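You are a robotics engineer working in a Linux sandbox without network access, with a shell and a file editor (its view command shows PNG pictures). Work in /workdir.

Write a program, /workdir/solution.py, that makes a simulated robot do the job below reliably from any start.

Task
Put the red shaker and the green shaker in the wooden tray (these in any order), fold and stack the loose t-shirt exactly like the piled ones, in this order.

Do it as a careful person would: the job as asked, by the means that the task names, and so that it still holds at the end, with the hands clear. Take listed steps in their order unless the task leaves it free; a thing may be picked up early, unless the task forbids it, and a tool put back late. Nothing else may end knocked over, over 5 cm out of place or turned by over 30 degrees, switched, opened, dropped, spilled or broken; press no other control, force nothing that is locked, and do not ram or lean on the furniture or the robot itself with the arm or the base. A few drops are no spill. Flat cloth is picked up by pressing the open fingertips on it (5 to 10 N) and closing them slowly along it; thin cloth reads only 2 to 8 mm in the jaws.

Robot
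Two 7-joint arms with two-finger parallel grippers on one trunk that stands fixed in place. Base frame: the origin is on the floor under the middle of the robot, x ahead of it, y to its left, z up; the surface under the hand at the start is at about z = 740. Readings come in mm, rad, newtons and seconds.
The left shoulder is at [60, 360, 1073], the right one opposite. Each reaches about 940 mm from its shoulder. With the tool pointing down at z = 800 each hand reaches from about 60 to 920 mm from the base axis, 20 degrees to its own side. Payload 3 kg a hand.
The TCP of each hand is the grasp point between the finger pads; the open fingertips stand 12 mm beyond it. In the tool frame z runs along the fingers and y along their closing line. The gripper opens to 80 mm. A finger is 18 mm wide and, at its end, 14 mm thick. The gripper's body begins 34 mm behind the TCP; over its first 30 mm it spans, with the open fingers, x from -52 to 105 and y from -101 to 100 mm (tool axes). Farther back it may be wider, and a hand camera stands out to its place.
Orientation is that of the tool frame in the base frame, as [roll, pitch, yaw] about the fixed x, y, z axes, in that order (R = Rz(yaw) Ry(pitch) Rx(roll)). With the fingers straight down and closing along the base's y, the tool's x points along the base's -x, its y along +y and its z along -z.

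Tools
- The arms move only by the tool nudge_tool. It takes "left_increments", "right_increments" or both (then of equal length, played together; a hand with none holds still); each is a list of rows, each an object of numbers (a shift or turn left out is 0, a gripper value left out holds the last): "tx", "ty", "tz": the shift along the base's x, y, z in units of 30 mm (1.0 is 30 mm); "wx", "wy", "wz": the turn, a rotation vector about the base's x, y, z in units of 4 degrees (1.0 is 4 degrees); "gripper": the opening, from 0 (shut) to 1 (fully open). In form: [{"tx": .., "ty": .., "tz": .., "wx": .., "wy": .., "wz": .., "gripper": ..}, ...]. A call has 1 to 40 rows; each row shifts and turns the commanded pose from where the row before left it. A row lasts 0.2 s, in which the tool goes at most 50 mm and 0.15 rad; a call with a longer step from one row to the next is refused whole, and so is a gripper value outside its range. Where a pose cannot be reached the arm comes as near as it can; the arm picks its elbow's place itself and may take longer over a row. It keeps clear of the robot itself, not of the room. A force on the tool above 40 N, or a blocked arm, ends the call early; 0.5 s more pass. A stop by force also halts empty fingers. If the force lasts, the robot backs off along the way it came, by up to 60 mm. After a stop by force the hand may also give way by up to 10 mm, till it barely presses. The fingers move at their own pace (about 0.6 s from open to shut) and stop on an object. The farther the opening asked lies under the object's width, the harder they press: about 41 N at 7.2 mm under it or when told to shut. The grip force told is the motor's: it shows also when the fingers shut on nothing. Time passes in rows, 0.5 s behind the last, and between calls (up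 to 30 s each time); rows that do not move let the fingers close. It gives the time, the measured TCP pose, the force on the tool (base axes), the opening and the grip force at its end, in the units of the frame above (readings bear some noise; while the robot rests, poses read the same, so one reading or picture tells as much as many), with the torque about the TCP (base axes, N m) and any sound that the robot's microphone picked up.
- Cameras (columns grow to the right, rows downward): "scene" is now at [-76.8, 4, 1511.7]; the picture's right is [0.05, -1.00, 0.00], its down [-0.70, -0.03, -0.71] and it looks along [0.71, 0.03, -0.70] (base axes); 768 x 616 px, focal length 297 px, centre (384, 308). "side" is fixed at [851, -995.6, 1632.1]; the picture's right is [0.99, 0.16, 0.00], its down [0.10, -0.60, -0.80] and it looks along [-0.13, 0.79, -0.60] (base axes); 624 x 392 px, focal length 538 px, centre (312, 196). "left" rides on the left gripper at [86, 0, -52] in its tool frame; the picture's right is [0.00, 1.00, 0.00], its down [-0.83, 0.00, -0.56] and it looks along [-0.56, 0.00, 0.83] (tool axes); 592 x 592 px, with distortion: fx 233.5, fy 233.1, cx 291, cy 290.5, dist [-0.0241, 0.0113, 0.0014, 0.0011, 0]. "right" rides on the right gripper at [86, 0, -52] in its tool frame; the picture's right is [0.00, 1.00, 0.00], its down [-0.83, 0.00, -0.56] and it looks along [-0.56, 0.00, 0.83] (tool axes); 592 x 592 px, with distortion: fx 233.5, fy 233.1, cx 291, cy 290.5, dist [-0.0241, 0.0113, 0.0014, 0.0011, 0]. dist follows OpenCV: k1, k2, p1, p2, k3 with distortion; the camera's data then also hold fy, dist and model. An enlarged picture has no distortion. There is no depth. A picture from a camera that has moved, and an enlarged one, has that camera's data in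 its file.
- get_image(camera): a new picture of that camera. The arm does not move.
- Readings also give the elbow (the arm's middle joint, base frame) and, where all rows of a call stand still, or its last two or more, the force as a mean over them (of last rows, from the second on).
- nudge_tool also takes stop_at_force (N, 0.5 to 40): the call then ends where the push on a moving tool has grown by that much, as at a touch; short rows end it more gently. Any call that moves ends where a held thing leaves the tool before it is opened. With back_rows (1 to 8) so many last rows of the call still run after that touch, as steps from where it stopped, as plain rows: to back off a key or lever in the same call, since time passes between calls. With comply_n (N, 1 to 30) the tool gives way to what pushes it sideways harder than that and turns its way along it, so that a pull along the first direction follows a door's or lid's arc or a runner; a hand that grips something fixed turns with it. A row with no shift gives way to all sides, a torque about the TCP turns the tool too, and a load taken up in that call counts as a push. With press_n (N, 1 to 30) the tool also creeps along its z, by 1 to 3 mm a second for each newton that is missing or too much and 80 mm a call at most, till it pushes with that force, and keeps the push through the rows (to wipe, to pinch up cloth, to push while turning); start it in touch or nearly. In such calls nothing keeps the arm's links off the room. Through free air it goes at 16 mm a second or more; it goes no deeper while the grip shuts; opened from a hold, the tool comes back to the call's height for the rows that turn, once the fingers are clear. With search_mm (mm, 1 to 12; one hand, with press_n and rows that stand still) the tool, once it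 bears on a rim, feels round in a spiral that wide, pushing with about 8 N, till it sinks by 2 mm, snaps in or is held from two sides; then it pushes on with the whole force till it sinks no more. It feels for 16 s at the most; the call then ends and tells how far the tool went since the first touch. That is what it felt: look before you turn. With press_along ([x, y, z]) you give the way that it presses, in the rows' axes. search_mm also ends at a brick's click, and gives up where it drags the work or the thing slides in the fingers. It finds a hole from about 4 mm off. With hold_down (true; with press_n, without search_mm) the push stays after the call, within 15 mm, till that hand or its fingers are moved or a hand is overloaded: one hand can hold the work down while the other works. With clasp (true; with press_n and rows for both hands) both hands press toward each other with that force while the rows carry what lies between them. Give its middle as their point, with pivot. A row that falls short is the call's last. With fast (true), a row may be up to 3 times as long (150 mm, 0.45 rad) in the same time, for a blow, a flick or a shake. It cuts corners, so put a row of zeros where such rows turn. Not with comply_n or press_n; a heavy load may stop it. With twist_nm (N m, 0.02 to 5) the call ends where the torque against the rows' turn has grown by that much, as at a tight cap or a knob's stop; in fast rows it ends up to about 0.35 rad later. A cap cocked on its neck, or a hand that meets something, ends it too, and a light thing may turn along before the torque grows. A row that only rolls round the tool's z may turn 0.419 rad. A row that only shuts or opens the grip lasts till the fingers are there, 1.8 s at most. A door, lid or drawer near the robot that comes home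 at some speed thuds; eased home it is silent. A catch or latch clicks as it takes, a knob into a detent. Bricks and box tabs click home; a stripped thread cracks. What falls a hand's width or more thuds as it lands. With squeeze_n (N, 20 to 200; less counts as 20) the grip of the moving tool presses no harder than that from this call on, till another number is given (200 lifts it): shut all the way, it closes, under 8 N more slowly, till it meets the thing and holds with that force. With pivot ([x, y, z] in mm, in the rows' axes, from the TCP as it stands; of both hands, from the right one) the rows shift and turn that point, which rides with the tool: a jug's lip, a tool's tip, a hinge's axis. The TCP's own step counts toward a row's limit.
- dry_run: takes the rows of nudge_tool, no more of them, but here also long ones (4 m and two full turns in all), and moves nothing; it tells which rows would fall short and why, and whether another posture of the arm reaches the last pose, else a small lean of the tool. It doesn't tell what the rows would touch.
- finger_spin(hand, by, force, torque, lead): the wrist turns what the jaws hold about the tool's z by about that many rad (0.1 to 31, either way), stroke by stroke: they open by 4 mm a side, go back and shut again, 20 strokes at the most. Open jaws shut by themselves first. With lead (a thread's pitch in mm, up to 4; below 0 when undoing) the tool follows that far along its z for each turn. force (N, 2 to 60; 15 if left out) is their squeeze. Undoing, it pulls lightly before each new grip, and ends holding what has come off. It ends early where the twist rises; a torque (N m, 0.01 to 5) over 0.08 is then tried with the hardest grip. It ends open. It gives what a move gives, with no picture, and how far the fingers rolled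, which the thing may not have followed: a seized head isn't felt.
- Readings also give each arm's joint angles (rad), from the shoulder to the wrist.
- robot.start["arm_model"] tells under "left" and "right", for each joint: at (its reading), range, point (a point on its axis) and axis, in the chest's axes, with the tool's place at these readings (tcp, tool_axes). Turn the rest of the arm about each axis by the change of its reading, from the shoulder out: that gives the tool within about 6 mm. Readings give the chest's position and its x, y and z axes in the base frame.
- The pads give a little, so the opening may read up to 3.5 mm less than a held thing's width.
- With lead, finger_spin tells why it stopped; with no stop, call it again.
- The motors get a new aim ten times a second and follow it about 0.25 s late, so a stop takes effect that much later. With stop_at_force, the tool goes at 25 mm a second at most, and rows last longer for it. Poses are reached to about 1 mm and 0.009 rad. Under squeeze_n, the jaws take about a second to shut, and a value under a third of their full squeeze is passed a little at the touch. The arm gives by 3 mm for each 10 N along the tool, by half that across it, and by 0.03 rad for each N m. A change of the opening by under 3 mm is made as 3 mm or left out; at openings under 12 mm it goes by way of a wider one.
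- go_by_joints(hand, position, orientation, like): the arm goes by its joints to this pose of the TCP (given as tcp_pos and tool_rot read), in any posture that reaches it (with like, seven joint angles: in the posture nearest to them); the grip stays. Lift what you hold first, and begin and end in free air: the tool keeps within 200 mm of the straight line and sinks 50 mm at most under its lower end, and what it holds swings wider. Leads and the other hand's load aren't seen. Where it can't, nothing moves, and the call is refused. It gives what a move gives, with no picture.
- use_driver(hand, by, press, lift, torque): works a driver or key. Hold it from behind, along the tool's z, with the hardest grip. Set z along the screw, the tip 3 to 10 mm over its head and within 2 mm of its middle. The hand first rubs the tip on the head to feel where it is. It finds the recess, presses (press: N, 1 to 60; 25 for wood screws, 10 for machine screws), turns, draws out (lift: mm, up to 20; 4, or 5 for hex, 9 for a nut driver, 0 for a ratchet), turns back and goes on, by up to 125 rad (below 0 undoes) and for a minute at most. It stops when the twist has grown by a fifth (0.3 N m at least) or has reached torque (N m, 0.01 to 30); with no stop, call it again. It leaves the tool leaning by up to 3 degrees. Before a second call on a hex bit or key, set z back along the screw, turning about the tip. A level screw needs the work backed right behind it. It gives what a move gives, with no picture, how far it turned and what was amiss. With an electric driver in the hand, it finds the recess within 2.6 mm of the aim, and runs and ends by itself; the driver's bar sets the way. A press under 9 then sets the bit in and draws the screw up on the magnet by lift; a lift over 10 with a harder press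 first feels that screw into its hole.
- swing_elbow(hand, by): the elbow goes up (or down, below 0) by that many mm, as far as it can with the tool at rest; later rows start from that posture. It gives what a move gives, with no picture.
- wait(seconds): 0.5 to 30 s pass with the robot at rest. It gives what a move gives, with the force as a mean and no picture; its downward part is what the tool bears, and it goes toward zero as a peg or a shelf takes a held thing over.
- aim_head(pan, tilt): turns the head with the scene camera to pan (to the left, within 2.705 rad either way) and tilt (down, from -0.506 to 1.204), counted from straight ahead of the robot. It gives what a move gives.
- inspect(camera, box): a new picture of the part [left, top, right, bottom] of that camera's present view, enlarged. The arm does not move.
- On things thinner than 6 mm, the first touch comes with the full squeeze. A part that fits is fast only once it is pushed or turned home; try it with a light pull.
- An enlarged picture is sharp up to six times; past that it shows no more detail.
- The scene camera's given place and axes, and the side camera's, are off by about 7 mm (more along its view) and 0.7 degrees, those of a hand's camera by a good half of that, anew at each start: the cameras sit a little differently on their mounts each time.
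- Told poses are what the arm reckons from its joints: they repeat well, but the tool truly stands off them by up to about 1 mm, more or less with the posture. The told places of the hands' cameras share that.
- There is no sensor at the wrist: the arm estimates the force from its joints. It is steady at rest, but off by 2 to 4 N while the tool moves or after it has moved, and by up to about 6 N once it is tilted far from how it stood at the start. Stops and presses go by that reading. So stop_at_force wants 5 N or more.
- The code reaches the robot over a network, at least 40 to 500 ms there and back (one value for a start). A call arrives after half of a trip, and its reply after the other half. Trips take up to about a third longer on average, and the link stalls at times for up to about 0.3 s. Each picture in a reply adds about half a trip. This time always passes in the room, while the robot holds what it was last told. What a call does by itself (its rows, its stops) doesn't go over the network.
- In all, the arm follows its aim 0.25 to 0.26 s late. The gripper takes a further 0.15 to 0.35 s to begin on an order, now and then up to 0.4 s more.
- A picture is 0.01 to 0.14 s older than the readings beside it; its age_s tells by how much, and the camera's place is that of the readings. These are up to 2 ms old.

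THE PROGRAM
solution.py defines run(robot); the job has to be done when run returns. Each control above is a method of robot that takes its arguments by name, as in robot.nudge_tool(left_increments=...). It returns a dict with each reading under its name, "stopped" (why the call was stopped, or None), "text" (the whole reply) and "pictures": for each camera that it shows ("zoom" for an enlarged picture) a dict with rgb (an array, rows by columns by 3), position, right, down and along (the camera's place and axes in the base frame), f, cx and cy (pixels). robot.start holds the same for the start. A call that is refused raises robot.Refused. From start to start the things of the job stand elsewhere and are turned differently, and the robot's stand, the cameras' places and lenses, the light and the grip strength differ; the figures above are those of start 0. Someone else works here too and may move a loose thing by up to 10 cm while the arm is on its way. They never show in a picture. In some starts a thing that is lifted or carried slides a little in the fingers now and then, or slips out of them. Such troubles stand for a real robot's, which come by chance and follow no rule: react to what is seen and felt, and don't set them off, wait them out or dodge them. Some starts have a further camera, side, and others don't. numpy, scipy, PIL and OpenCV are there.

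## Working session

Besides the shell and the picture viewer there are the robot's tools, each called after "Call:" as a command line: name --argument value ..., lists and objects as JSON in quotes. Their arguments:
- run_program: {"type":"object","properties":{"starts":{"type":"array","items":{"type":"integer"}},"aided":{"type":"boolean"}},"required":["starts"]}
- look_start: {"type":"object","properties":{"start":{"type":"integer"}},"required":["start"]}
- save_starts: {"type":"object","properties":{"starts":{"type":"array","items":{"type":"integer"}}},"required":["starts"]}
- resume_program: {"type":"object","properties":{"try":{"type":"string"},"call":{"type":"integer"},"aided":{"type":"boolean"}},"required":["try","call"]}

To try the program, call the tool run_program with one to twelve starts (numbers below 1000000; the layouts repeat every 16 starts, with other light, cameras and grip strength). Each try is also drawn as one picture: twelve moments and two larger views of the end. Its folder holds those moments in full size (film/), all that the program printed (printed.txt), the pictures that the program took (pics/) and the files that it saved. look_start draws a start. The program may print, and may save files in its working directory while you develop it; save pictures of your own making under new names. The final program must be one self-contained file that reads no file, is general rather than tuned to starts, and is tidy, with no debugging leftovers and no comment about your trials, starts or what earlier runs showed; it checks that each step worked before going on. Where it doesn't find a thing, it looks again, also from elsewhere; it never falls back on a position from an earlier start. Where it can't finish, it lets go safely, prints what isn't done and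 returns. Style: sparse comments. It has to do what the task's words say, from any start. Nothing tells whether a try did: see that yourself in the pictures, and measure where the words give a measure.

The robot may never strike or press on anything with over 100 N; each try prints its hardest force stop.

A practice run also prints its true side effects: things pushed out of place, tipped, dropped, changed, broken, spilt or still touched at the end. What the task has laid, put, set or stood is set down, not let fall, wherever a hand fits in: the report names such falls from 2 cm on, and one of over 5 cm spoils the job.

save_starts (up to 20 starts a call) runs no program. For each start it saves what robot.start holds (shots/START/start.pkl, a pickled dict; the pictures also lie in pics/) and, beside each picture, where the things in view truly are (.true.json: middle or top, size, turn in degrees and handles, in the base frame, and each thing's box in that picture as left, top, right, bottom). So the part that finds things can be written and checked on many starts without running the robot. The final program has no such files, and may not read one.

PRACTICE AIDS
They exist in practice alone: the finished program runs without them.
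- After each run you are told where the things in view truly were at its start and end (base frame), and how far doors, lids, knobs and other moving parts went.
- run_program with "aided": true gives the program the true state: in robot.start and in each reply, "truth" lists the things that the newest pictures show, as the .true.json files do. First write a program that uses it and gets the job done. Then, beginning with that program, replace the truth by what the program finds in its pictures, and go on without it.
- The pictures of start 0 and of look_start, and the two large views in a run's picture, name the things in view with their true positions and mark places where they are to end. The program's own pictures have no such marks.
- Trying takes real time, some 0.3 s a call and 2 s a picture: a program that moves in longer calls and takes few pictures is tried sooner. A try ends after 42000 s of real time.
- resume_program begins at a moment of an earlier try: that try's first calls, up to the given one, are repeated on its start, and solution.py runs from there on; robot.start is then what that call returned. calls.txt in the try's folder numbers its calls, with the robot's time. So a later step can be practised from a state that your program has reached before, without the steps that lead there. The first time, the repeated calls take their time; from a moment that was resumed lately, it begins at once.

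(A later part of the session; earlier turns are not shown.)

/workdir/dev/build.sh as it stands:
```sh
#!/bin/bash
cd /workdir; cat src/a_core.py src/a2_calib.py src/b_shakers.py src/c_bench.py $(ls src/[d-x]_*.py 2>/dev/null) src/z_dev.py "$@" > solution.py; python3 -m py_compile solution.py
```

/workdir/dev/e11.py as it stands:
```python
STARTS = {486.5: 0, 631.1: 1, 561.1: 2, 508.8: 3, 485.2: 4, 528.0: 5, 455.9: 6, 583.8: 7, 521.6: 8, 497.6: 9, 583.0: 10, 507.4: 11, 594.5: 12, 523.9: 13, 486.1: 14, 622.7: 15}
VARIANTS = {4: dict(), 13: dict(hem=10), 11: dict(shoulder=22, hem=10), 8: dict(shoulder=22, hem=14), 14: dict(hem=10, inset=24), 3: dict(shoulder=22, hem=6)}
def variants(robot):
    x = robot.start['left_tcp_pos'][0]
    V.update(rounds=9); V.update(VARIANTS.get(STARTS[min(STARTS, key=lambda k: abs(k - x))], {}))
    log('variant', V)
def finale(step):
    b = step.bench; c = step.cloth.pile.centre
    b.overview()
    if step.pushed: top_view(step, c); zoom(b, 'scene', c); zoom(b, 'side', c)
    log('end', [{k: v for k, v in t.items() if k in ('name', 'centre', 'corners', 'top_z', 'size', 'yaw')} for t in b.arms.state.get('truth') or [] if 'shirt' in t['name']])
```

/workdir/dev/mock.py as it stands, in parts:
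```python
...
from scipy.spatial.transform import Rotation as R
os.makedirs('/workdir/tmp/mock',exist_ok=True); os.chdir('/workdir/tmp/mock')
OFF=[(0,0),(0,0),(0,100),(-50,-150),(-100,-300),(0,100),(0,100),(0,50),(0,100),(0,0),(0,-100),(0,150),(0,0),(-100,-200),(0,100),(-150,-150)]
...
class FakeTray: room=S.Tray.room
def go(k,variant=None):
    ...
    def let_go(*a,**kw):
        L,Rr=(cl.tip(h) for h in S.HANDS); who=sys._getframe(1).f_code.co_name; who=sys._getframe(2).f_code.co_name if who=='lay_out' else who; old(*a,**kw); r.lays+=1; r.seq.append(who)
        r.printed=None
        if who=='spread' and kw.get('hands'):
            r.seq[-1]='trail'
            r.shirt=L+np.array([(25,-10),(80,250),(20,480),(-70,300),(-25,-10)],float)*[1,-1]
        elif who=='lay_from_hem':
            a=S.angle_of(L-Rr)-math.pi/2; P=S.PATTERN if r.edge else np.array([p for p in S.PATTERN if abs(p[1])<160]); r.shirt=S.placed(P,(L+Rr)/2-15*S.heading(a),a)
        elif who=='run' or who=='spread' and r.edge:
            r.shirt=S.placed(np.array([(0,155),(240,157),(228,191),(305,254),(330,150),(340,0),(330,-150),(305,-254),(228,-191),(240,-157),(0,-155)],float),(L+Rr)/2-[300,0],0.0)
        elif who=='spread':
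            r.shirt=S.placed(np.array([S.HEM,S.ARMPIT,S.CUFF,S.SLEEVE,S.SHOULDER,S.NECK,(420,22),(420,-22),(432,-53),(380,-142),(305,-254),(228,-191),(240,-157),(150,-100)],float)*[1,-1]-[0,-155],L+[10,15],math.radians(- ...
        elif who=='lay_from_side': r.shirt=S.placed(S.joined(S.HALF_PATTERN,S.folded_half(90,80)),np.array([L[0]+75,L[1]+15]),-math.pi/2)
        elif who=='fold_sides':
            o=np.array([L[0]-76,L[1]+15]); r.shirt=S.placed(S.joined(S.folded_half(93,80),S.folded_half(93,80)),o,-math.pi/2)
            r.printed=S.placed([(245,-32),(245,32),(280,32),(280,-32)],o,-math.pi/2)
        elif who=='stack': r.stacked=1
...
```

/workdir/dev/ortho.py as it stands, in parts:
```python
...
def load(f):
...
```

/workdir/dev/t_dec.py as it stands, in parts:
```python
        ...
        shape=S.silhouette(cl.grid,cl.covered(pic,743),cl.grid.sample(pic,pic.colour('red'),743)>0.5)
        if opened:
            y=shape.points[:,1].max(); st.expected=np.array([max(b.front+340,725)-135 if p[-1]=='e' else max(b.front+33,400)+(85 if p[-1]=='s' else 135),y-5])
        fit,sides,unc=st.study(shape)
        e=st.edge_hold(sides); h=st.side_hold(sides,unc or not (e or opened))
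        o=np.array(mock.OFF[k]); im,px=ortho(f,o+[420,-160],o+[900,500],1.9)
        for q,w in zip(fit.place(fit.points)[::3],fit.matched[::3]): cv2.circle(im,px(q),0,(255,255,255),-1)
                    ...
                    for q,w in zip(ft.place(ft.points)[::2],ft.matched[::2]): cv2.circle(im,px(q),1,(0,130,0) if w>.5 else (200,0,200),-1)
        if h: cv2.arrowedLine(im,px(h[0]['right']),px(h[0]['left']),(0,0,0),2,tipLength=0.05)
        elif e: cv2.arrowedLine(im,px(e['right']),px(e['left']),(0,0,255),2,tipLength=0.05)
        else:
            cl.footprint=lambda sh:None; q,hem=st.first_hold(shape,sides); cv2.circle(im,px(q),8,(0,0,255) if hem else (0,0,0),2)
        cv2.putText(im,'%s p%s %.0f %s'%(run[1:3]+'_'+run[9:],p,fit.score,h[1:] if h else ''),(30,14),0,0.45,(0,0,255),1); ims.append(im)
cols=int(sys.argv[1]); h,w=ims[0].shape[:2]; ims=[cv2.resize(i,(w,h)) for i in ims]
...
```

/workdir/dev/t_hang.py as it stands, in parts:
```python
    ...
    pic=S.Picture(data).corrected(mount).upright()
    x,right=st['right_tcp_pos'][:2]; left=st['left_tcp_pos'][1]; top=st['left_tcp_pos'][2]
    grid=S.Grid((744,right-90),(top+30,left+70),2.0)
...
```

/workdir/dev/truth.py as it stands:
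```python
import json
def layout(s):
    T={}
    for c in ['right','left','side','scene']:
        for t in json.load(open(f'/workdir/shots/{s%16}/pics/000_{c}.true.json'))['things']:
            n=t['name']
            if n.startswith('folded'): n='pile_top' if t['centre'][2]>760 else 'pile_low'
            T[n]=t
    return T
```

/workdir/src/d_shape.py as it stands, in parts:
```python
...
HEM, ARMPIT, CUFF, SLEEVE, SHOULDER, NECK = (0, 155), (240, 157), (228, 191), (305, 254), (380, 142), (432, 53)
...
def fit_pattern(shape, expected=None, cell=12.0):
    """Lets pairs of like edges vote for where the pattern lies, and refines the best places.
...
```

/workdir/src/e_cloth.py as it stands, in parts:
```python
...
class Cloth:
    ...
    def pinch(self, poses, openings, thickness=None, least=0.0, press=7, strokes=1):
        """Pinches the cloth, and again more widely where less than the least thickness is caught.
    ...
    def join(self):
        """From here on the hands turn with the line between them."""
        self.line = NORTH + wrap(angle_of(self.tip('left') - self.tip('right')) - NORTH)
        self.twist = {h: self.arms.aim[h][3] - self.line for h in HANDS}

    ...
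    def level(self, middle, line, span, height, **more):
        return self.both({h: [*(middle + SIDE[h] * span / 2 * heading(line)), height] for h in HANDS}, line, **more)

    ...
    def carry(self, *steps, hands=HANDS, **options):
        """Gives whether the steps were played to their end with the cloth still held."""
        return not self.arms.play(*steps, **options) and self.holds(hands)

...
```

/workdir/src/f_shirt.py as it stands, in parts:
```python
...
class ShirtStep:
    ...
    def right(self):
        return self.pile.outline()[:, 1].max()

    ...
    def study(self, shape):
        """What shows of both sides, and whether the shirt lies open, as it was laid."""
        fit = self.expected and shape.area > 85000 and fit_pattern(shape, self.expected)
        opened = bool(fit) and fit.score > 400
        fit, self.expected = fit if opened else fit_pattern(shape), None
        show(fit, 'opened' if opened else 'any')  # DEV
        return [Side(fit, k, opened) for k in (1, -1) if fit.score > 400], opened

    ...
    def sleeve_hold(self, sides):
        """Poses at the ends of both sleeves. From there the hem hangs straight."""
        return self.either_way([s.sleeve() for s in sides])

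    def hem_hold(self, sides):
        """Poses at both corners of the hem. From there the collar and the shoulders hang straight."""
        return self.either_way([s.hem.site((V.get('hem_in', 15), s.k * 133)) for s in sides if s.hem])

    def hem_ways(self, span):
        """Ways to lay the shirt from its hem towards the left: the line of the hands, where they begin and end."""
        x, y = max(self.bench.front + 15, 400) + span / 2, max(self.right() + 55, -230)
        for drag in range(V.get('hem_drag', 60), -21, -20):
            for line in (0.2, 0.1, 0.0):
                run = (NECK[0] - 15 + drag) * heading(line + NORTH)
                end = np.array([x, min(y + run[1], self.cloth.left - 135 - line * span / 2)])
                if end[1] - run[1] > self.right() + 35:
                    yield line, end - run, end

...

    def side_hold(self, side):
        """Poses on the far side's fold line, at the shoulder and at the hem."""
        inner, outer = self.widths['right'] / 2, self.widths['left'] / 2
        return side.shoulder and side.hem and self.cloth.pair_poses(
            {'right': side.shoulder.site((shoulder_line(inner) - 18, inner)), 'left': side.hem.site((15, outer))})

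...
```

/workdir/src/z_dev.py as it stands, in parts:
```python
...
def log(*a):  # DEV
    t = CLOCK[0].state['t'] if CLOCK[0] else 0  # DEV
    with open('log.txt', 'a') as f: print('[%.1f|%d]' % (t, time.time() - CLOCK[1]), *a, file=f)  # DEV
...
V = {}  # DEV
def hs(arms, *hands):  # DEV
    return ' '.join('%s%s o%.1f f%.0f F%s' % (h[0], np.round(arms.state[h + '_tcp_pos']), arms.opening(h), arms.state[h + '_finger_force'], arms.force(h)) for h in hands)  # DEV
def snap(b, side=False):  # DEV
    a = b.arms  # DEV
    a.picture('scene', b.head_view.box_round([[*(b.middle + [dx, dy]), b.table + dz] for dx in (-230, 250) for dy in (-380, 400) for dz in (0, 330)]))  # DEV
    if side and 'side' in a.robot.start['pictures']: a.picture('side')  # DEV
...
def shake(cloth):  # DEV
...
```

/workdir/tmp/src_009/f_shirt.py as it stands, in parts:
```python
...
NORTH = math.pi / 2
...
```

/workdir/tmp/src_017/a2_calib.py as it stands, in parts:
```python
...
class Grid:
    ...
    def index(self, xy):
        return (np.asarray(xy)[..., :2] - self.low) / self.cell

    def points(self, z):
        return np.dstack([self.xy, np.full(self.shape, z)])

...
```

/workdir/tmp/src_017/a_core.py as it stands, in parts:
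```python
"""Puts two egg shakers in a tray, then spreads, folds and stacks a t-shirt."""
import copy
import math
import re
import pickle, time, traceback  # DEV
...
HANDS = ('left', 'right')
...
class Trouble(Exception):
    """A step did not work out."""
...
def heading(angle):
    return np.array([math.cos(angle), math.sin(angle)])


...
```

View /workdir/tmp/m1.png

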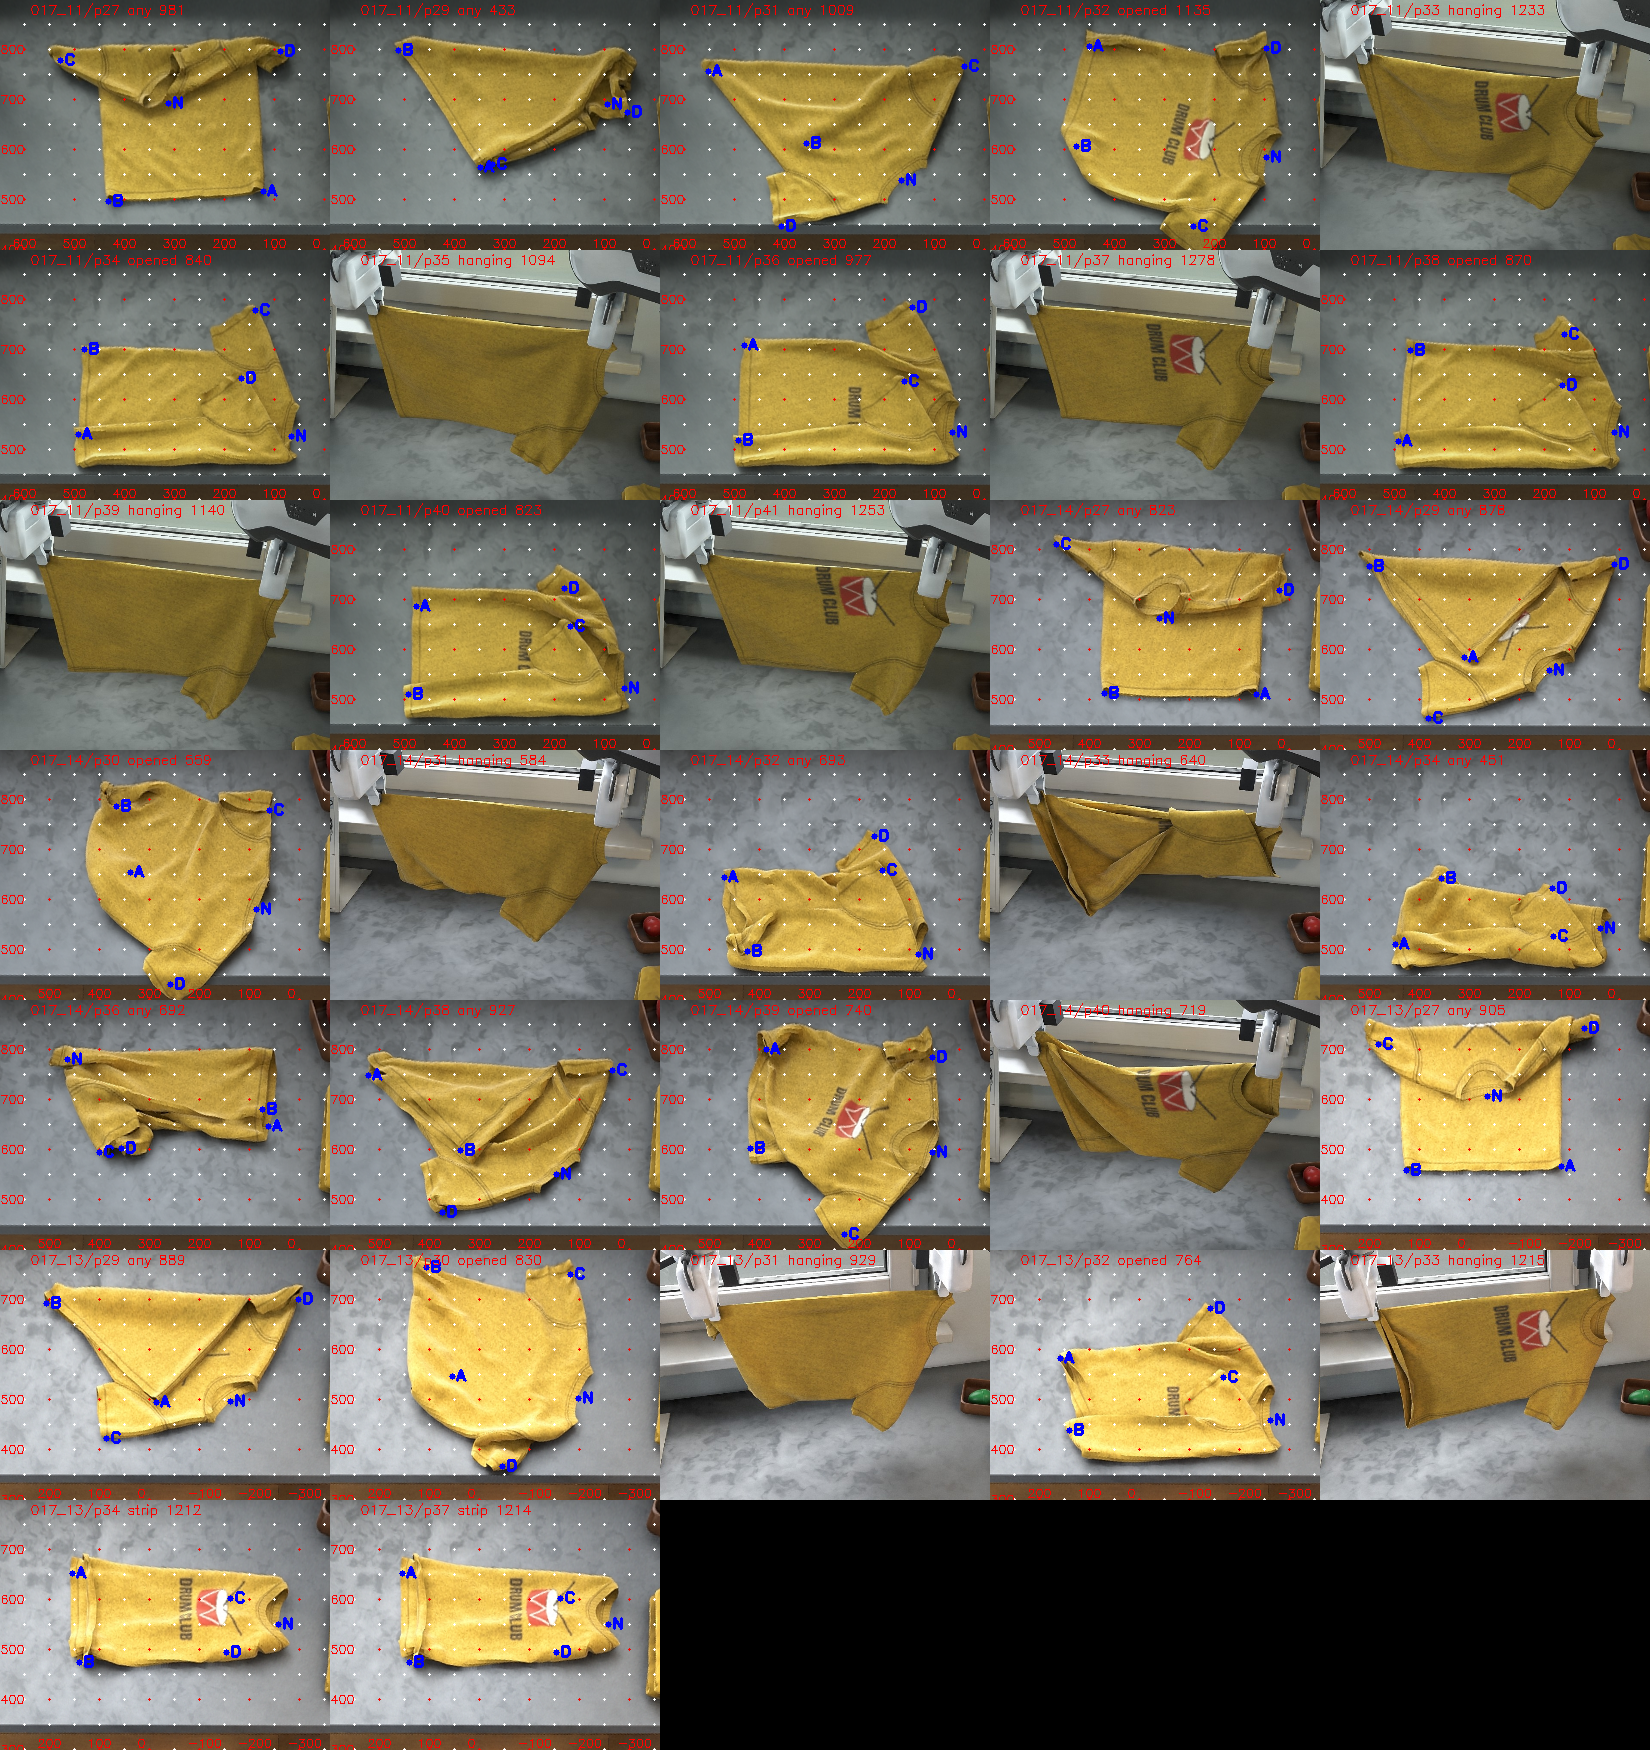

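View /workdir/start0/pics/000_scene.png

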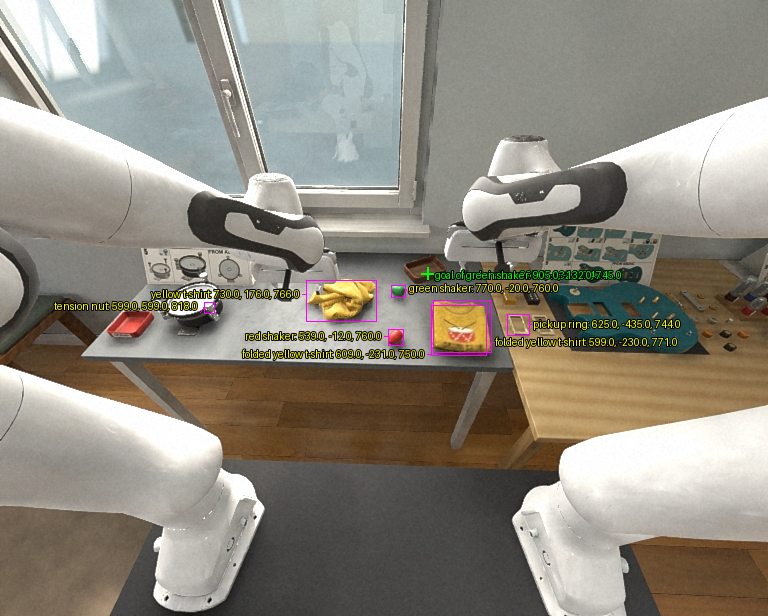

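```bash
cd /workdir && python - <<'E'
import re
p='src/f_shirt.py'; s=open(p).read()
a=s.index('    def hem_ways(self, span):'); b=s.index('    def side_hold(self, side):')
new='''    def hem_way(self, span, height):
        """The line of the hands, and the steps at the beginning and the end, for a lay from the hem towards the left."""
        cloth = self.cloth
        x, y = max(self.bench.front + 15, 400) + span / 2, max(self.right() + 55, -230)
        for drag, low, line in itertools.product(range(V.get('hem_drag', 60), -41, -20), (10, 20), (0.2, 0.1, 0.3, 0.0)):
            run = (NECK[0] - 15 + drag) * heading(line + NORTH)
            end = np.array([x, min(y + run[1], cloth.left - 135 - line * span / 2)])
            steps = [cloth.level(end - share * run, line, span, low + share * (height - low), speed=200) for share in (1, 0.5, 0)]
            if end[1] - run[1] > self.right() + 35 and all(map(cloth.reaches, steps)):
                log('hem way', drag, low, line, end - run, end)  # DEV
                return line, steps
        raise Trouble('there is no room to lay the t-shirt out')

    def lay_from_hem(self, poses, height=450):
        """Lifts the shirt by its hem, turns it and lays it down with the collar to the right."""
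        cloth = self.cloth
        if not cloth.pinch(poses, dict.fromkeys(HANDS, 30), 5, least=1.75):
            return
        cloth.join()
        middle, span = cloth.middle(), cloth.span() + V.get('hem_tension', 6)
        line, (high, *down) = self.hem_way(span, height)
        begin = (high['left'] + high['right'])[:2] / 2
        above = np.array([begin[0] - 60, middle[1]])
        turn = [cloth.level(v[:2], v[2], span, height) for v in np.linspace([*above, cloth.line], [*begin, line], 4)[:-1]]
        if not cloth.carry(cloth.level(middle, cloth.line, span, 50, speed=140), turn[0], {'rows': 2}):
            return
        snap(self.bench)  # DEV
        if V.get('shake'): shake(cloth); snap(self.bench)  # DEV
        if cloth.carry(*turn[1:], high, {'rows': 3}, *down):
            log('hem down', hs(self.arms, *HANDS))  # DEV
            self.expected = cloth.middle() + 15 * heading(line + NORTH), line - NORTH
            cloth.let_go(16 * heading(line + NORTH))

'''
s=s[:a]+new+s[b:]
open(p,'w').write(s)
p='src/a_core.py'; s=open(p).read()
s=s.replace('import copy\nimport math','import copy\nimport itertools\nimport math')
open(p,'w').write(s)
E
dev/build.sh dev/e11.py && (python dev/mock.py 0 1 2 3 4 5 6 7 > tmp/ma.txt 2>&1; python dev/mock.py 8 9 10 11 12 13 14 15 > tmp/mb.txt 2>&1; cat tmp/ma.txt tmp/mb.txt | cut -c1-420)
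```

```text
0 ok t 243 trail spread run om_hem _sides stack pushed 0 ['hem way 60 10 0.2 [696.12 -74.98] [601.36 392.51]'] []
1 ok t 212 trail spread om_hem _sides stack pushed 0 ['hem way 60 10 0.2 [696.2  -52.19] [601.43 415.31]'] [{'right': (1, array([462.26, 400.21, 765.56,   0.2 ,   0.19,   0.31]))}]
2 Trouble('the t-shirt could not be folded neatly') t 265 trail spread run om_hem trail spread run om_hem pushed 0 ['hem way 60 20 0.3 [742.38   0.36] [601.42 456.05]', 'hem way 60 20 0.3 [742.38   0.36] [601.42 456.05]'] [{'right': (-4, array([463.38, 425.86, 775.6 ,   0.3 ,   0.26,   0.45]))}, {'right': (-4, array([463.38, 425.86, 775.6 ,   0.3 ,   0.26,   0.45]))}]
3 ok t 212 trail spread om_hem _sides stack pushed 0 ['hem way 60 10 0.1 [ 599.23 -230.  ] [551.61 244.62]'] []
4 ok t 275 trail spread run om_hem _sides stack pushed 5 ['hem way 20 10 0.0 [ 535.77 -287.5 ] [535.77 149.5 ]'] [{'left near': (0, array([ 340.,  417., 1080.,   -0.,    0.,   -0.]))}]
5 Trouble('the t-shirt could not be folded neatly') t 272 trail spread om_hem om_hem trail spread om_hem om_hem pushed 0 ['hem way 40 10 0.3 [736.55  10.22] [601.5 446.8]', 'hem way 60 20 0.3 [741.84  10.22] [600.88 465.91]', 'hem way 40 10 0.3 [736.55  10.22] [601.5 446.8]', 'hem way 60 20 0.3 [741.84  10.22] [600.88 465.91]'] [{'right': (-3, array([463.61, 417.07, 765.62,   0.3 ,   0.24,   0.4 ]))}, {'right': (0, a
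6 Trouble('the t-shirt could not be folded neatly') t 265 trail spread run om_hem trail spread run om_hem pushed 0 ['hem way 60 20 0.3 [742.41  -1.37] [601.45 454.32]', 'hem way 60 20 0.3 [742.41  -1.37] [601.45 454.32]'] [{'right': (-2, array([463.37, 424.13, 775.6 ,   0.3 ,   0.26,   0.45]))}, {'right': (-2, array([463.37, 424.13, 775.6 ,   0.3 ,   0.26,   0.45]))}]
7 ok t 212 trail spread om_hem _sides stack pushed 0 ['hem way 60 10 0.1 [649.02 -34.42] [601.4  440.19]'] [{'right': (1, array([460.05, 435.22, 765.01,   0.1 ,   0.37,   0.67]))}]
8 Trouble('the t-shirt could not be folded neatly') t 263 trail spread run om_hem trail spread run om_hem pushed 0 ['hem way 40 20 0.3 [736.48  16.1 ] [601.43 452.68]', 'hem way 40 20 0.3 [736.48  16.1 ] [601.43 452.68]'] [{'right': (0, array([463.37, 422.5 , 775.6 ,   0.3 ,   0.26,   0.45]))}, {'right': (0, array([463.37, 422.5 , 775.6 ,   0.3 ,   0.26,   0.45]))}]
9 ok t 212 trail spread om_hem _sides stack pushed 0 ['hem way 60 10 0.2 [696.15 -70.81] [601.38 396.69]'] [{'right': (2, array([462.77, 382.62, 765.36,   0.2 ,   0.15,   0.22]))}]
10 ok t 242 trail spread run om_hem _sides stack pushed 0 ['hem way 60 10 0.1 [ 649.18 -193.45] [601.56 281.17]'] []
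11 Trouble('the t-shirt could not be folded neatly') t 271 trail spread om_hem om_hem trail spread om_hem om_hem pushed 0 ['hem way 0 20 0.3 [724.64  52.  ] [601.41 450.38]', 'hem way 20 20 0.3 [730.12  52.  ] [600.98 469.48]', 'hem way 0 20 0.3 [724.64  52.  ] [601.41 450.38]', 'hem way 20 20 0.3 [730.12  52.  ] [600.98 469.48]'] [{'right': (1, array([463.36, 420.2 , 775.59,   0.3 ,   0.26,   0.45]))}, {'right': (-3
12 ok t 243 trail spread run om_hem _sides stack pushed 0 ['hem way 60 10 0.2 [ 696.18 -111.99] [601.41 355.5 ]'] [{'right': (2, array([463.91, 343.5 , 764.6 ,   0.2 ,   0.05,   0.05]))}]
13 ok t 243 trail spread om_hem _sides stack pushed 5 ['hem way 60 10 0.1 [ 584.18 -238.27] [536.56 236.34]'] [{'right near': (0, array([ 346., -399., 1070.,    0.,    0.,    0.]))}, {'left near': (0, array([ 341.,  413., 1078.,   -0.,    0.,   -0.]))}]
14 Trouble('the t-shirt could not be folded neatly') t 264 trail spread run om_hem trail spread run om_hem pushed 0 ['hem way 40 20 0.3 [736.51  19.41] [601.46 456.  ]', 'hem way 40 20 0.3 [736.51  19.41] [601.46 456.  ]'] [{'right': (-3, array([463.38, 425.8 , 775.6 ,   0.3 ,   0.26,   0.45]))}, {'right': (-3, array([463.38, 425.8 , 775.6 ,   0.3 ,   0.26,   0.45]))}]
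15 ok t 212 trail spread om_hem _sides stack pushed 0 ['hem way 60 10 0.2 [ 631.06 -230.  ] [536.29 237.49]'] [{'right near': (0, array([ 346., -402., 1070.,    0.,    0.,    0.]))}, {'left near': (0, array([ 329.,  464., 1090.,   -0.,    0.,   -0.]))}]
```

```bash
cd /workdir && python - <<'E'
p='src/f_shirt.py'; s=open(p).read()
a=s.index('    def hem_way(self, span, height):'); b=s.index('    def lay_from_hem(')
new='''    def hem_way(self, line, span, height):
        """The steps of a lay from the hem towards the left, from its beginning on."""
        cloth = self.cloth
        x = max(self.bench.front + 12, 400) + span / 2
        for gap, slope, low in itertools.product((55, 35, 15), (V.get('slope', 1.09), 1.04), (10, 20)):
            touch = max(self.right() + gap, -200)
            end = np.array([x, min(touch + slope * (NECK[0] - 15 - low), cloth.left - 145)])
            run = slope * (height - low) * heading(line + NORTH)
            steps = [cloth.level(end - share * run, line, span, low + share * (height - low), speed=200) for share in (1, 0.5, 0)]
            if all(map(cloth.reaches, steps)):
                log('hem way', gap, slope, low, end - run, end)  # DEV
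                return steps
        raise Trouble('there is no room to lay the t-shirt out')

'''
s=s[:a]+new+s[b:]
s=s.replace("def lay_from_hem(self, poses, height=450):","def lay_from_hem(self, poses, line=0.1, height=460):")
s=s.replace("line, (high, *down) = self.hem_way(span, height)","high, *down = self.hem_way(line, span, height)")
open(p,'w').write(s)
E
dev/build.sh dev/e11.py && (python dev/mock.py 0 1 2 3 4 5 6 7 > tmp/ma.txt 2>&1 & python dev/mock.py 8 9 10 11 12 13 14 15 > tmp/mb.txt 2>&1; wait; cat tmp/ma.txt tmp/mb.txt | cut -c1-330)
```

```text
0 ok t 243 trail spread run om_hem _sides stack pushed 0 [] []
1 ok t 212 trail spread om_hem _sides stack pushed 0 ['hem way 55 1.09 10 [647.4  -96.61] [598.43 391.44]'] []
2 ok t 244 trail spread run om_hem _sides stack pushed 0 [] [{'right': (-1, array([457.09, 439.  , 765.01,   0.1 ,   0.37,   0.67]))}]
3 ok t 212 trail spread om_hem _sides stack pushed 0 ['hem way 55 1.09 10 [ 585.26 -244.42] [536.29 243.63]', 'hem way 55 1.09 10 [ 597.58 -244.42] [548.61 243.63]'] []
4 Trouble('there is no room to lay the t-shirt out') t 127 trail spread run pushed 0 [] []
5 ok t 212 trail spread om_hem _sides stack pushed 0 ['hem way 55 1.09 20 [646.38 -34.26] [598.5  442.95]'] [{'right': (1, array([457.29, 438.35, 775.19,   0.1 ,   0.35,   0.63]))}]
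6 ok t 244 trail spread run om_hem _sides stack pushed 0 ['hem way 55 1.09 10 [647.42 -45.79] [598.45 442.26]'] [{'right': (1, array([457.08, 437.27, 765.01,   0.1 ,   0.37,   0.67]))}]
7 ok t 212 trail spread om_hem _sides stack pushed 0 ['hem way 55 1.09 10 [647.37 -78.84] [598.4  409.21]'] [{'right': (2, array([458.57, 407.36, 765.6 ,   0.1 ,   0.22,   0.36]))}]
8 ok t 244 trail spread run om_hem _sides stack pushed 0 ['hem way 55 1.09 20 [646.31 -28.38] [598.43 448.83]', 'hem way 55 1.09 10 [ 647.32 -119.4 ] [598.36 368.65]'] [{'right': (0, array([456.74, 443.09, 774.55,   0.1 ,   0.41,   0.76]))}]
9 ok t 212 trail spread om_hem _sides stack pushed 0 ['hem way 55 1.09 10 [ 647.35 -115.22] [598.38 372.82]'] []
10 Trouble('there is no room to lay the t-shirt out') t 126 trail spread run pushed 0 [] []
11 ok t 212 trail spread om_hem _sides stack pushed 0 ['hem way 35 1.04 20 [644.09 -10.43] [598.41 444.88]', 'hem way 55 1.09 10 [647.39 -44.06] [598.42 443.99]'] [{'right': (1, array([457.09, 439.89, 775.01,   0.1 ,   0.37,   0.67]))}]
12 ok t 243 trail spread run om_hem _sides stack pushed 0 ['hem way 55 1.09 10 [ 647.38 -156.41] [598.41 331.64]'] [{'right': (2, array([460.75, 333.91, 764.36,   0.1 ,   0.03,   0.  ]))}]
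13 ok t 243 trail spread om_hem _sides stack pushed 5 ['hem way 55 1.09 10 [ 585.52 -248.05] [536.56 240.  ]'] [{'right near': (0, array([ 346., -398., 1070.,    0.,    0.,    0.]))}, {'left near': (0, array([ 341.,  413., 1078.,   -0.,    0.,   -0.]))}]
14 ok t 244 trail spread run om_hem _sides stack pushed 0 ['hem way 55 1.09 20 [646.34 -25.06] [598.46 452.14]'] [{'right': (-3, array([456.75, 446.4 , 774.55,   0.1 ,   0.41,   0.76]))}]
15 ok t 212 trail spread om_hem _sides stack pushed 0 ['hem way 55 1.09 10 [ 585.26 -244.42] [536.29 243.63]', 'hem way 55 1.09 10 [ 597.58 -244.42] [548.61 243.63]'] [{'right near': (0, array([ 346., -397., 1070.,    0.,    0.,    0.]))}, {'left near': (0, array([ 329.,  464., 1090.,   -0.,    0.,   -0.]))}]
```

```bash
cd /workdir && python - <<'E'
p='src/f_shirt.py'; s=open(p).read()
s=s.replace("""        for gap, slope, low in itertools.product((55, 35, 15), (V.get('slope', 1.09), 1.04), (10, 20)):
            touch = max(self.right() + gap, -200)
""","""        for gap, slope, top, low in itertools.product((55, 35, 15), (V.get('slope', 1.09), 1.04), (height, 425), (10, 20)):
            touch = max(self.right() + gap, -140)
""")
s=s.replace("run = slope * (height - low) * heading(line + NORTH)","run = slope * (top - low) * heading(line + NORTH)")
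s=s.replace("low + share * (height - low), speed=200)","low + share * (top - low), speed=200)")
s=s.replace("log('hem way', gap, slope, low,","log('hem way', gap, slope, top, low,")
s=s.replace("cloth.left - 145)])","cloth.left - 135)])")
open(p,'w').write(s)
p='dev/mock.py'; s=open(p).read()
s=s.replace("os.makedirs('/workdir/tmp/mock',exist_ok=True); os.chdir('/workdir/tmp/mock')","D='/workdir/tmp/mock'+os.environ.get('M',''); os.makedirs(D,exist_ok=True); os.chdir(D)")
open(p,'w').write(s)
E
dev/build.sh dev/e11.py && (M=a python dev/mock.py 3 4 10 > tmp/ma.txt 2>&1 & python dev/mock.py 13 15 > tmp/mb.txt 2>&1; wait; cat tmp/ma.txt tmp/mb.txt | cut -c1-330)
```

```text
3 ok t 212 trail spread om_hem _sides stack pushed 0 ['hem way 55 1.09 460 10 [ 597.58 -187.05] [548.61 301.  ]'] [{'left hits': (0, array([682.78, 335.37, 832.35,  -3.04,  -0.03,  -0.  ]))}]
4 ok t 275 trail spread run om_hem _sides stack pushed 5 ['hem way 55 1.04 425 10 [ 578.85 -279.94] [535.77 149.5 ]'] [{'left hits': (0, array([669.17, 183.79, 832.39,  -3.04,  -0.03,  -0.  ]))}, {'left near': (0, array([ 340.,  417., 1080.,   -0.,    0.,   -0.]))}]
10 ok t 242 trail spread run om_hem _sides stack pushed 0 ['hem way 55 1.09 460 10 [ 647.53 -184.42] [598.56 303.63]'] []
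13 ok t 242 trail spread om_hem _sides stack pushed 5 ['hem way 55 1.09 460 10 [ 585.52 -238.05] [536.56 250.  ]'] [{'left hits': (0, array([670.67, 284.36, 832.36,  -3.04,  -0.03,  -0.  ]))}, {'right near': (0, array([ 346., -396., 1070.,    0.,    0.,    0.]))}, {'left near': (0, array([ 341.,  413., 1078.,   -0.,    0.,   -0.
15 ok t 211 trail spread om_hem _sides stack pushed 0 ['hem way 55 1.09 460 10 [ 585.26 -185.55] [536.29 302.5 ]'] [{'left hits': (0, array([670.17, 336.84, 832.37,  -3.04,  -0.03,  -0.  ]))}, {'right near': (0, array([ 346., -383., 1070.,    0.,    0.,    0.]))}, {'left near': (0, array([ 329.,  464., 1090.,   -0.,    0.,   -0.
```

```bash
cd /workdir && sed -i 's/cloth.left - 135)\])/cloth.left - 142)])/' src/f_shirt.py && python - <<'E'
p='dev/t_dec.py'; s=open(p).read()
a=s.index("        if opened:"); b=s.index("        o=np.array(mock.OFF[k])")
s=s[:a]+'''        if opened:
            y=shape.points[:,1].max(); st.expected=(np.array([598+r.off[0] if p[-1]=='e' else max(b.front+33,400)+85,y-5]),-math.pi/2+(0.1 if p[-1]=='e' else 0))
        sides,opened=st.study(shape); fit=sides[0].fit if sides else S.fit_pattern(shape)
        h=opened and st.side_hold(sides[0]); e=st.hem_hold(sides); sl=st.sleeve_hold(sides)
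'''+s[b:]
a=s.index("        if h: cv2"); b=s.index("        else:\n            cl.footprint")
s=s[:a]+'''        if h: cv2.arrowedLine(im,px(h['right']),px(h['left']),(0,0,0),2,tipLength=0.05)
        elif e: cv2.arrowedLine(im,px(e['right']),px(e['left']),(0,0,255),2,tipLength=0.05)
        elif sl: cv2.arrowedLine(im,px(sl['right']),px(sl['left']),(255,0,0),2,tipLength=0.05)
'''+s[b:]
s=s.replace("fit.score,h[1:] if h else '')","fit.score,'')").replace("(0,0,255) if hem else","(0,0,255) if hem<50 else")
open(p,'w').write(s)
E
dev/build.sh dev/e11.py && python dev/mock.py 4 3 | cut -c1-300; python dev/t_dec.py 4 017_start11:27,31,29 017_start14:27,29,38 017_start13:27,29 017_start3:27,32 017_start8:27,29 017_start4:27 016_start11:27 016_start14:27 016_start3:27
```

```text
4 ok t 275 trail spread run om_hem _sides stack pushed 5 ['hem way 55 1.04 425 10 [ 578.85 -286.94] [535.77 142.5 ]'] [{'left near': (0, array([ 340.,  417., 1080.,   -0.,    0.,   -0.]))}]
3 ok t 212 trail spread om_hem _sides stack pushed 0 ['hem way 55 1.09 460 10 [ 597.58 -194.05] [548.61 294.  ]'] []
```

View /workdir/tmp/m.png

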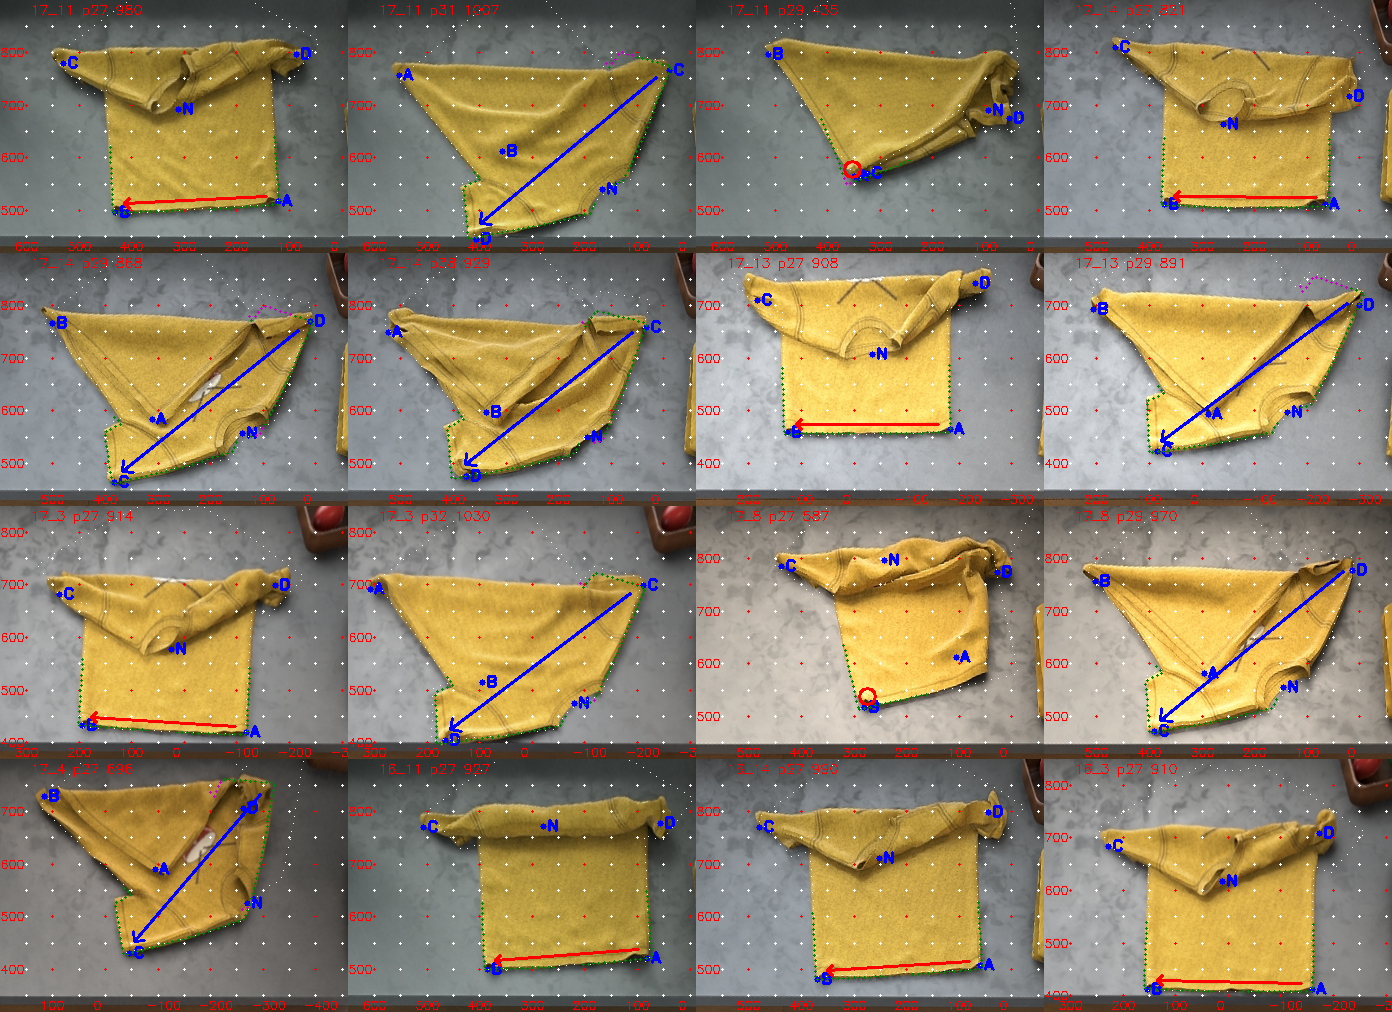

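```bash
cd /workdir && ls shots | tr '\n' ' '; python - <<'E'
import pickle,glob
for k in (4,20,11,27,1,17):
    try: print(k, pickle.load(open('shots/%d/start.pkl'%k,'rb'))['left_tcp_pos'])
    except Exception as e: print(k,'-')
E
head -c 600 runs/004_start20/calls.txt; ls runs/004_start20 | head -20
```

```text
0 1 10 11 12 13 14 15 2 3 4 5 6 7 8 9 4 [485.2, -18.0, 1057.1]
20 -
11 [507.4, 407.5, 1064.0]
27 -
1 [631.1, 296.4, 1028.1]
17 -
1 3.9 s nudge_tool
2 5.4 s aim_head
3 5.8 s get_image
4 6.4 s inspect
5 10.4 s nudge_tool
6 10.7 s get_image
7 13.6 s nudge_tool
8 13.9 s get_image
calls.txt
film
film.png
pics
printed.txt
r1.pkl
r1.png
r2.pkl
r2.png
s1.pkl
s1.png
s2.pkl
s2.png
solution.py
```

```bash
cd /workdir && python - <<'E'
import pickle,glob
for r in ('004_start20','004_start27','004_start17','006_start20'):
    fs=sorted(glob.glob('runs/%s/*.pkl'%r))
    for f in fs[:1]:
        d=pickle.load(open(f,'rb'))
        print(r,f,type(d),[ (x.get('left_tcp_pos'),x.get('t')) for x in (d if isinstance(d,(tuple,list)) else [d]) if isinstance(x,dict)])
E
ls runs/004_start20/pics | head; cat runs/004_start20/pics/000_left.json | head -c 600; echo; cat shots/4/pics/000_left.json | head -c 600
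```

```text
004_start20 runs/004_start20/r1.pkl <class 'tuple'> [(None, None)]
004_start27 runs/004_start27/r1.pkl <class 'tuple'> [(None, None)]
004_start17 runs/004_start17/r1.pkl <class 'tuple'> [(None, None)]
006_start20 runs/006_start20/p01.pkl <class 'tuple'> [(None, None), ([329.1, 599.9, 1120.3], 3.7)]
000_left.json
000_left.png
000_right.json
000_right.png
000_scene.json
000_scene.png
000_side.json
000_side.png
004_scene.json
004_scene.png
{"position": [399.4, -13.3, 1102.5], "right": [-0.0008, 1.0, 0.0003], "down": [0.8265, 0.0005, 0.5629], "along": [0.5629, 0.0007, -0.8265], "f": 233.5, "cx": 291.0, "cy": 290.5, "fy": 233.1, "dist": [-0.0241, 0.0113, 0.0014, 0.0011, 0], "model": "radial", "age_s": 0.107}
{"position": [399.7, -18.7, 1108.9], "right": [-0.001, 1.0, -0.001], "down": [0.8275, 0.0014, 0.5614], "along": [0.5614, -0.0003, -0.8275], "f": 233.5, "cx": 291.0, "cy": 290.5, "fy": 233.1, "dist": [-0.0241, 0.0113, 0.0014, 0.0011, 0], "model": "radial", "age_s": 0.091}
```

```bash
cd /workdir && python - <<'E'
import pickle
T={k:[round(v) for v in pickle.load(open('shots/%d/start.pkl'%k,'rb'))['left_tcp_pos']+pickle.load(open('shots/%d/start.pkl'%k,'rb'))['right_tcp_pos']] for k in range(16)}
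s=open('dev/e11.py').read().split('\n')
s[0]='STARTS = %r'%T
s[1]="VARIANTS = {4: dict(to_left=False), 11: dict(), 1: dict(shake='x'), 10: dict(to_left=False, shake='z'), 7: dict(slope=1.15), 12: dict(to_left=False, shake='xx')}"
s='\n'.join(s)
s=s.replace("x = robot.start['left_tcp_pos'][0]","x = [*robot.start['left_tcp_pos'], *robot.start['right_tcp_pos']]")
s=s.replace("V.update(rounds=9)","V.update(rounds=6, hem=8)").replace("abs(k - x))], {})","math.dist(STARTS[k], x)), {})").replace("STARTS[min(STARTS","min(STARTS")
open('dev/e11.py','w').write(s)
E
cat dev/e11.py; dev/build.sh dev/e11.py; python - <<'E'
import sys,pickle,os; sys.path.insert(0,'/workdir'); os.chdir('/workdir/tmp')
import solution as S
class R: pass
for k in (4,11,1,10,7,12):
    r=R(); r.start=pickle.load(open('/workdir/shots/%d/start.pkl'%k,'rb')); S.V.clear(); S.variants(r); print(k,S.V)
E
cd /workdir; python - <<'E'
import sys; sys.path.insert(0,'dev'); import mock
mock.go(1,dict(to_left=False))
E
```

```text
STARTS = {0: [486, 233, 1006, 500, -220, 1070], 1: [631, 296, 1028, 603, -218, 1007], 2: [561, 377, 1066, 668, -172, 1060], 3: [509, 154, 1018, 449, -335, 1094], 4: [485, -18, 1057, 441, -507, 1008], 5: [528, 407, 1008, 480, -68, 998], 6: [456, 286, 1034, 514, -154, 1068], 7: [584, 268, 1044, 551, -251, 1092], 8: [522, 263, 1098, 556, -127, 1006], 9: [498, 208, 1028, 526, -235, 1096], 10: [583, 154, 1038, 415, -302, 1088], 11: [507, 408, 1064, 407, -52, 1095], 12: [594, 279, 1083, 584, -281, 1029], 13: [524, 63, 1001, 440, -373, 998], 14: [486, 263, 1009, 644, -225, 1057], 15: [623, 134, 1077, 549, -338, 1071]}
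VARIANTS = {4: dict(to_left=False), 11: dict(), 1: dict(shake='x'), 10: dict(to_left=False, shake='z'), 7: dict(slope=1.15), 12: dict(to_left=False, shake='xx')}
def variants(robot):
    x = [*robot.start['left_tcp_pos'], *robot.start['right_tcp_pos']]
    V.update(rounds=6, hem=8); V.update(VARIANTS.get(min(STARTS, key=lambda k: math.dist(STARTS[k], x)), {}))
    log('variant', V)
def finale(step):
    b = step.bench; c = step.cloth.pile.centre
    b.overview()
    if step.pushed: top_view(step, c); zoom(b, 'scene', c); zoom(b, 'side', c)
    log('end', [{k: v for k, v in t.items() if k in ('name', 'centre', 'corners', 'top_z', 'size', 'yaw')} for t in b.arms.state.get('truth') or [] if 'shirt' in t['name']])
4 {'rounds': 6, 'hem': 8, 'to_left': False}
11 {'rounds': 6, 'hem': 8}
1 {'rounds': 6, 'hem': 8, 'shake': 'x'}
10 {'rounds': 6, 'hem': 8, 'to_left': False, 'shake': 'z'}
7 {'rounds': 6, 'hem': 8, 'slope': 1.15}
12 {'rounds': 6, 'hem': 8, 'to_left': False, 'shake': 'xx'}
1 Trouble('the t-shirt could not be folded neatly') t 208 trail trail trail trail trail trail pushed 0 [] []
```

```bash
cd /workdir && python - <<'E'
p='dev/mock.py'; s=open(p).read()
s=s.replace("(-25,-10)],float)*[1,-1]","(-25,-10)],float)*[1,-1 if L[1]>st.right()+300 else 1]")
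open(p,'w').write(s)
E
python - <<'E'
import sys; sys.path.insert(0,'dev'); import mock
mock.go(4,dict(to_left=False)); mock.go(10,dict(to_left=False)); mock.go(12,dict(to_left=False))
E
cd /workdir; rm -rf tmp/src_018; cp -r src tmp/src_018
```

```text
4 ok t 277 trail spread run om_hem _sides stack pushed 5 ['hem way 55 1.04 425 10 [ 578.85 -286.94] [535.77 142.5 ]'] [{'left near': (0, array([ 340.,  417., 1080.,   -0.,    0.,   -0.]))}]
10 ok t 244 trail spread run om_hem _sides stack pushed 0 ['hem way 55 1.09 460 10 [ 647.53 -184.42] [598.56 303.63]'] []
12 ok t 244 trail spread run om_hem _sides stack pushed 0 ['hem way 55 1.09 460 10 [ 647.38 -156.41] [598.41 331.64]'] [{'right': (2, array([460.75, 333.91, 764.36,   0.1 ,   0.03,   0.  ]))}]
```

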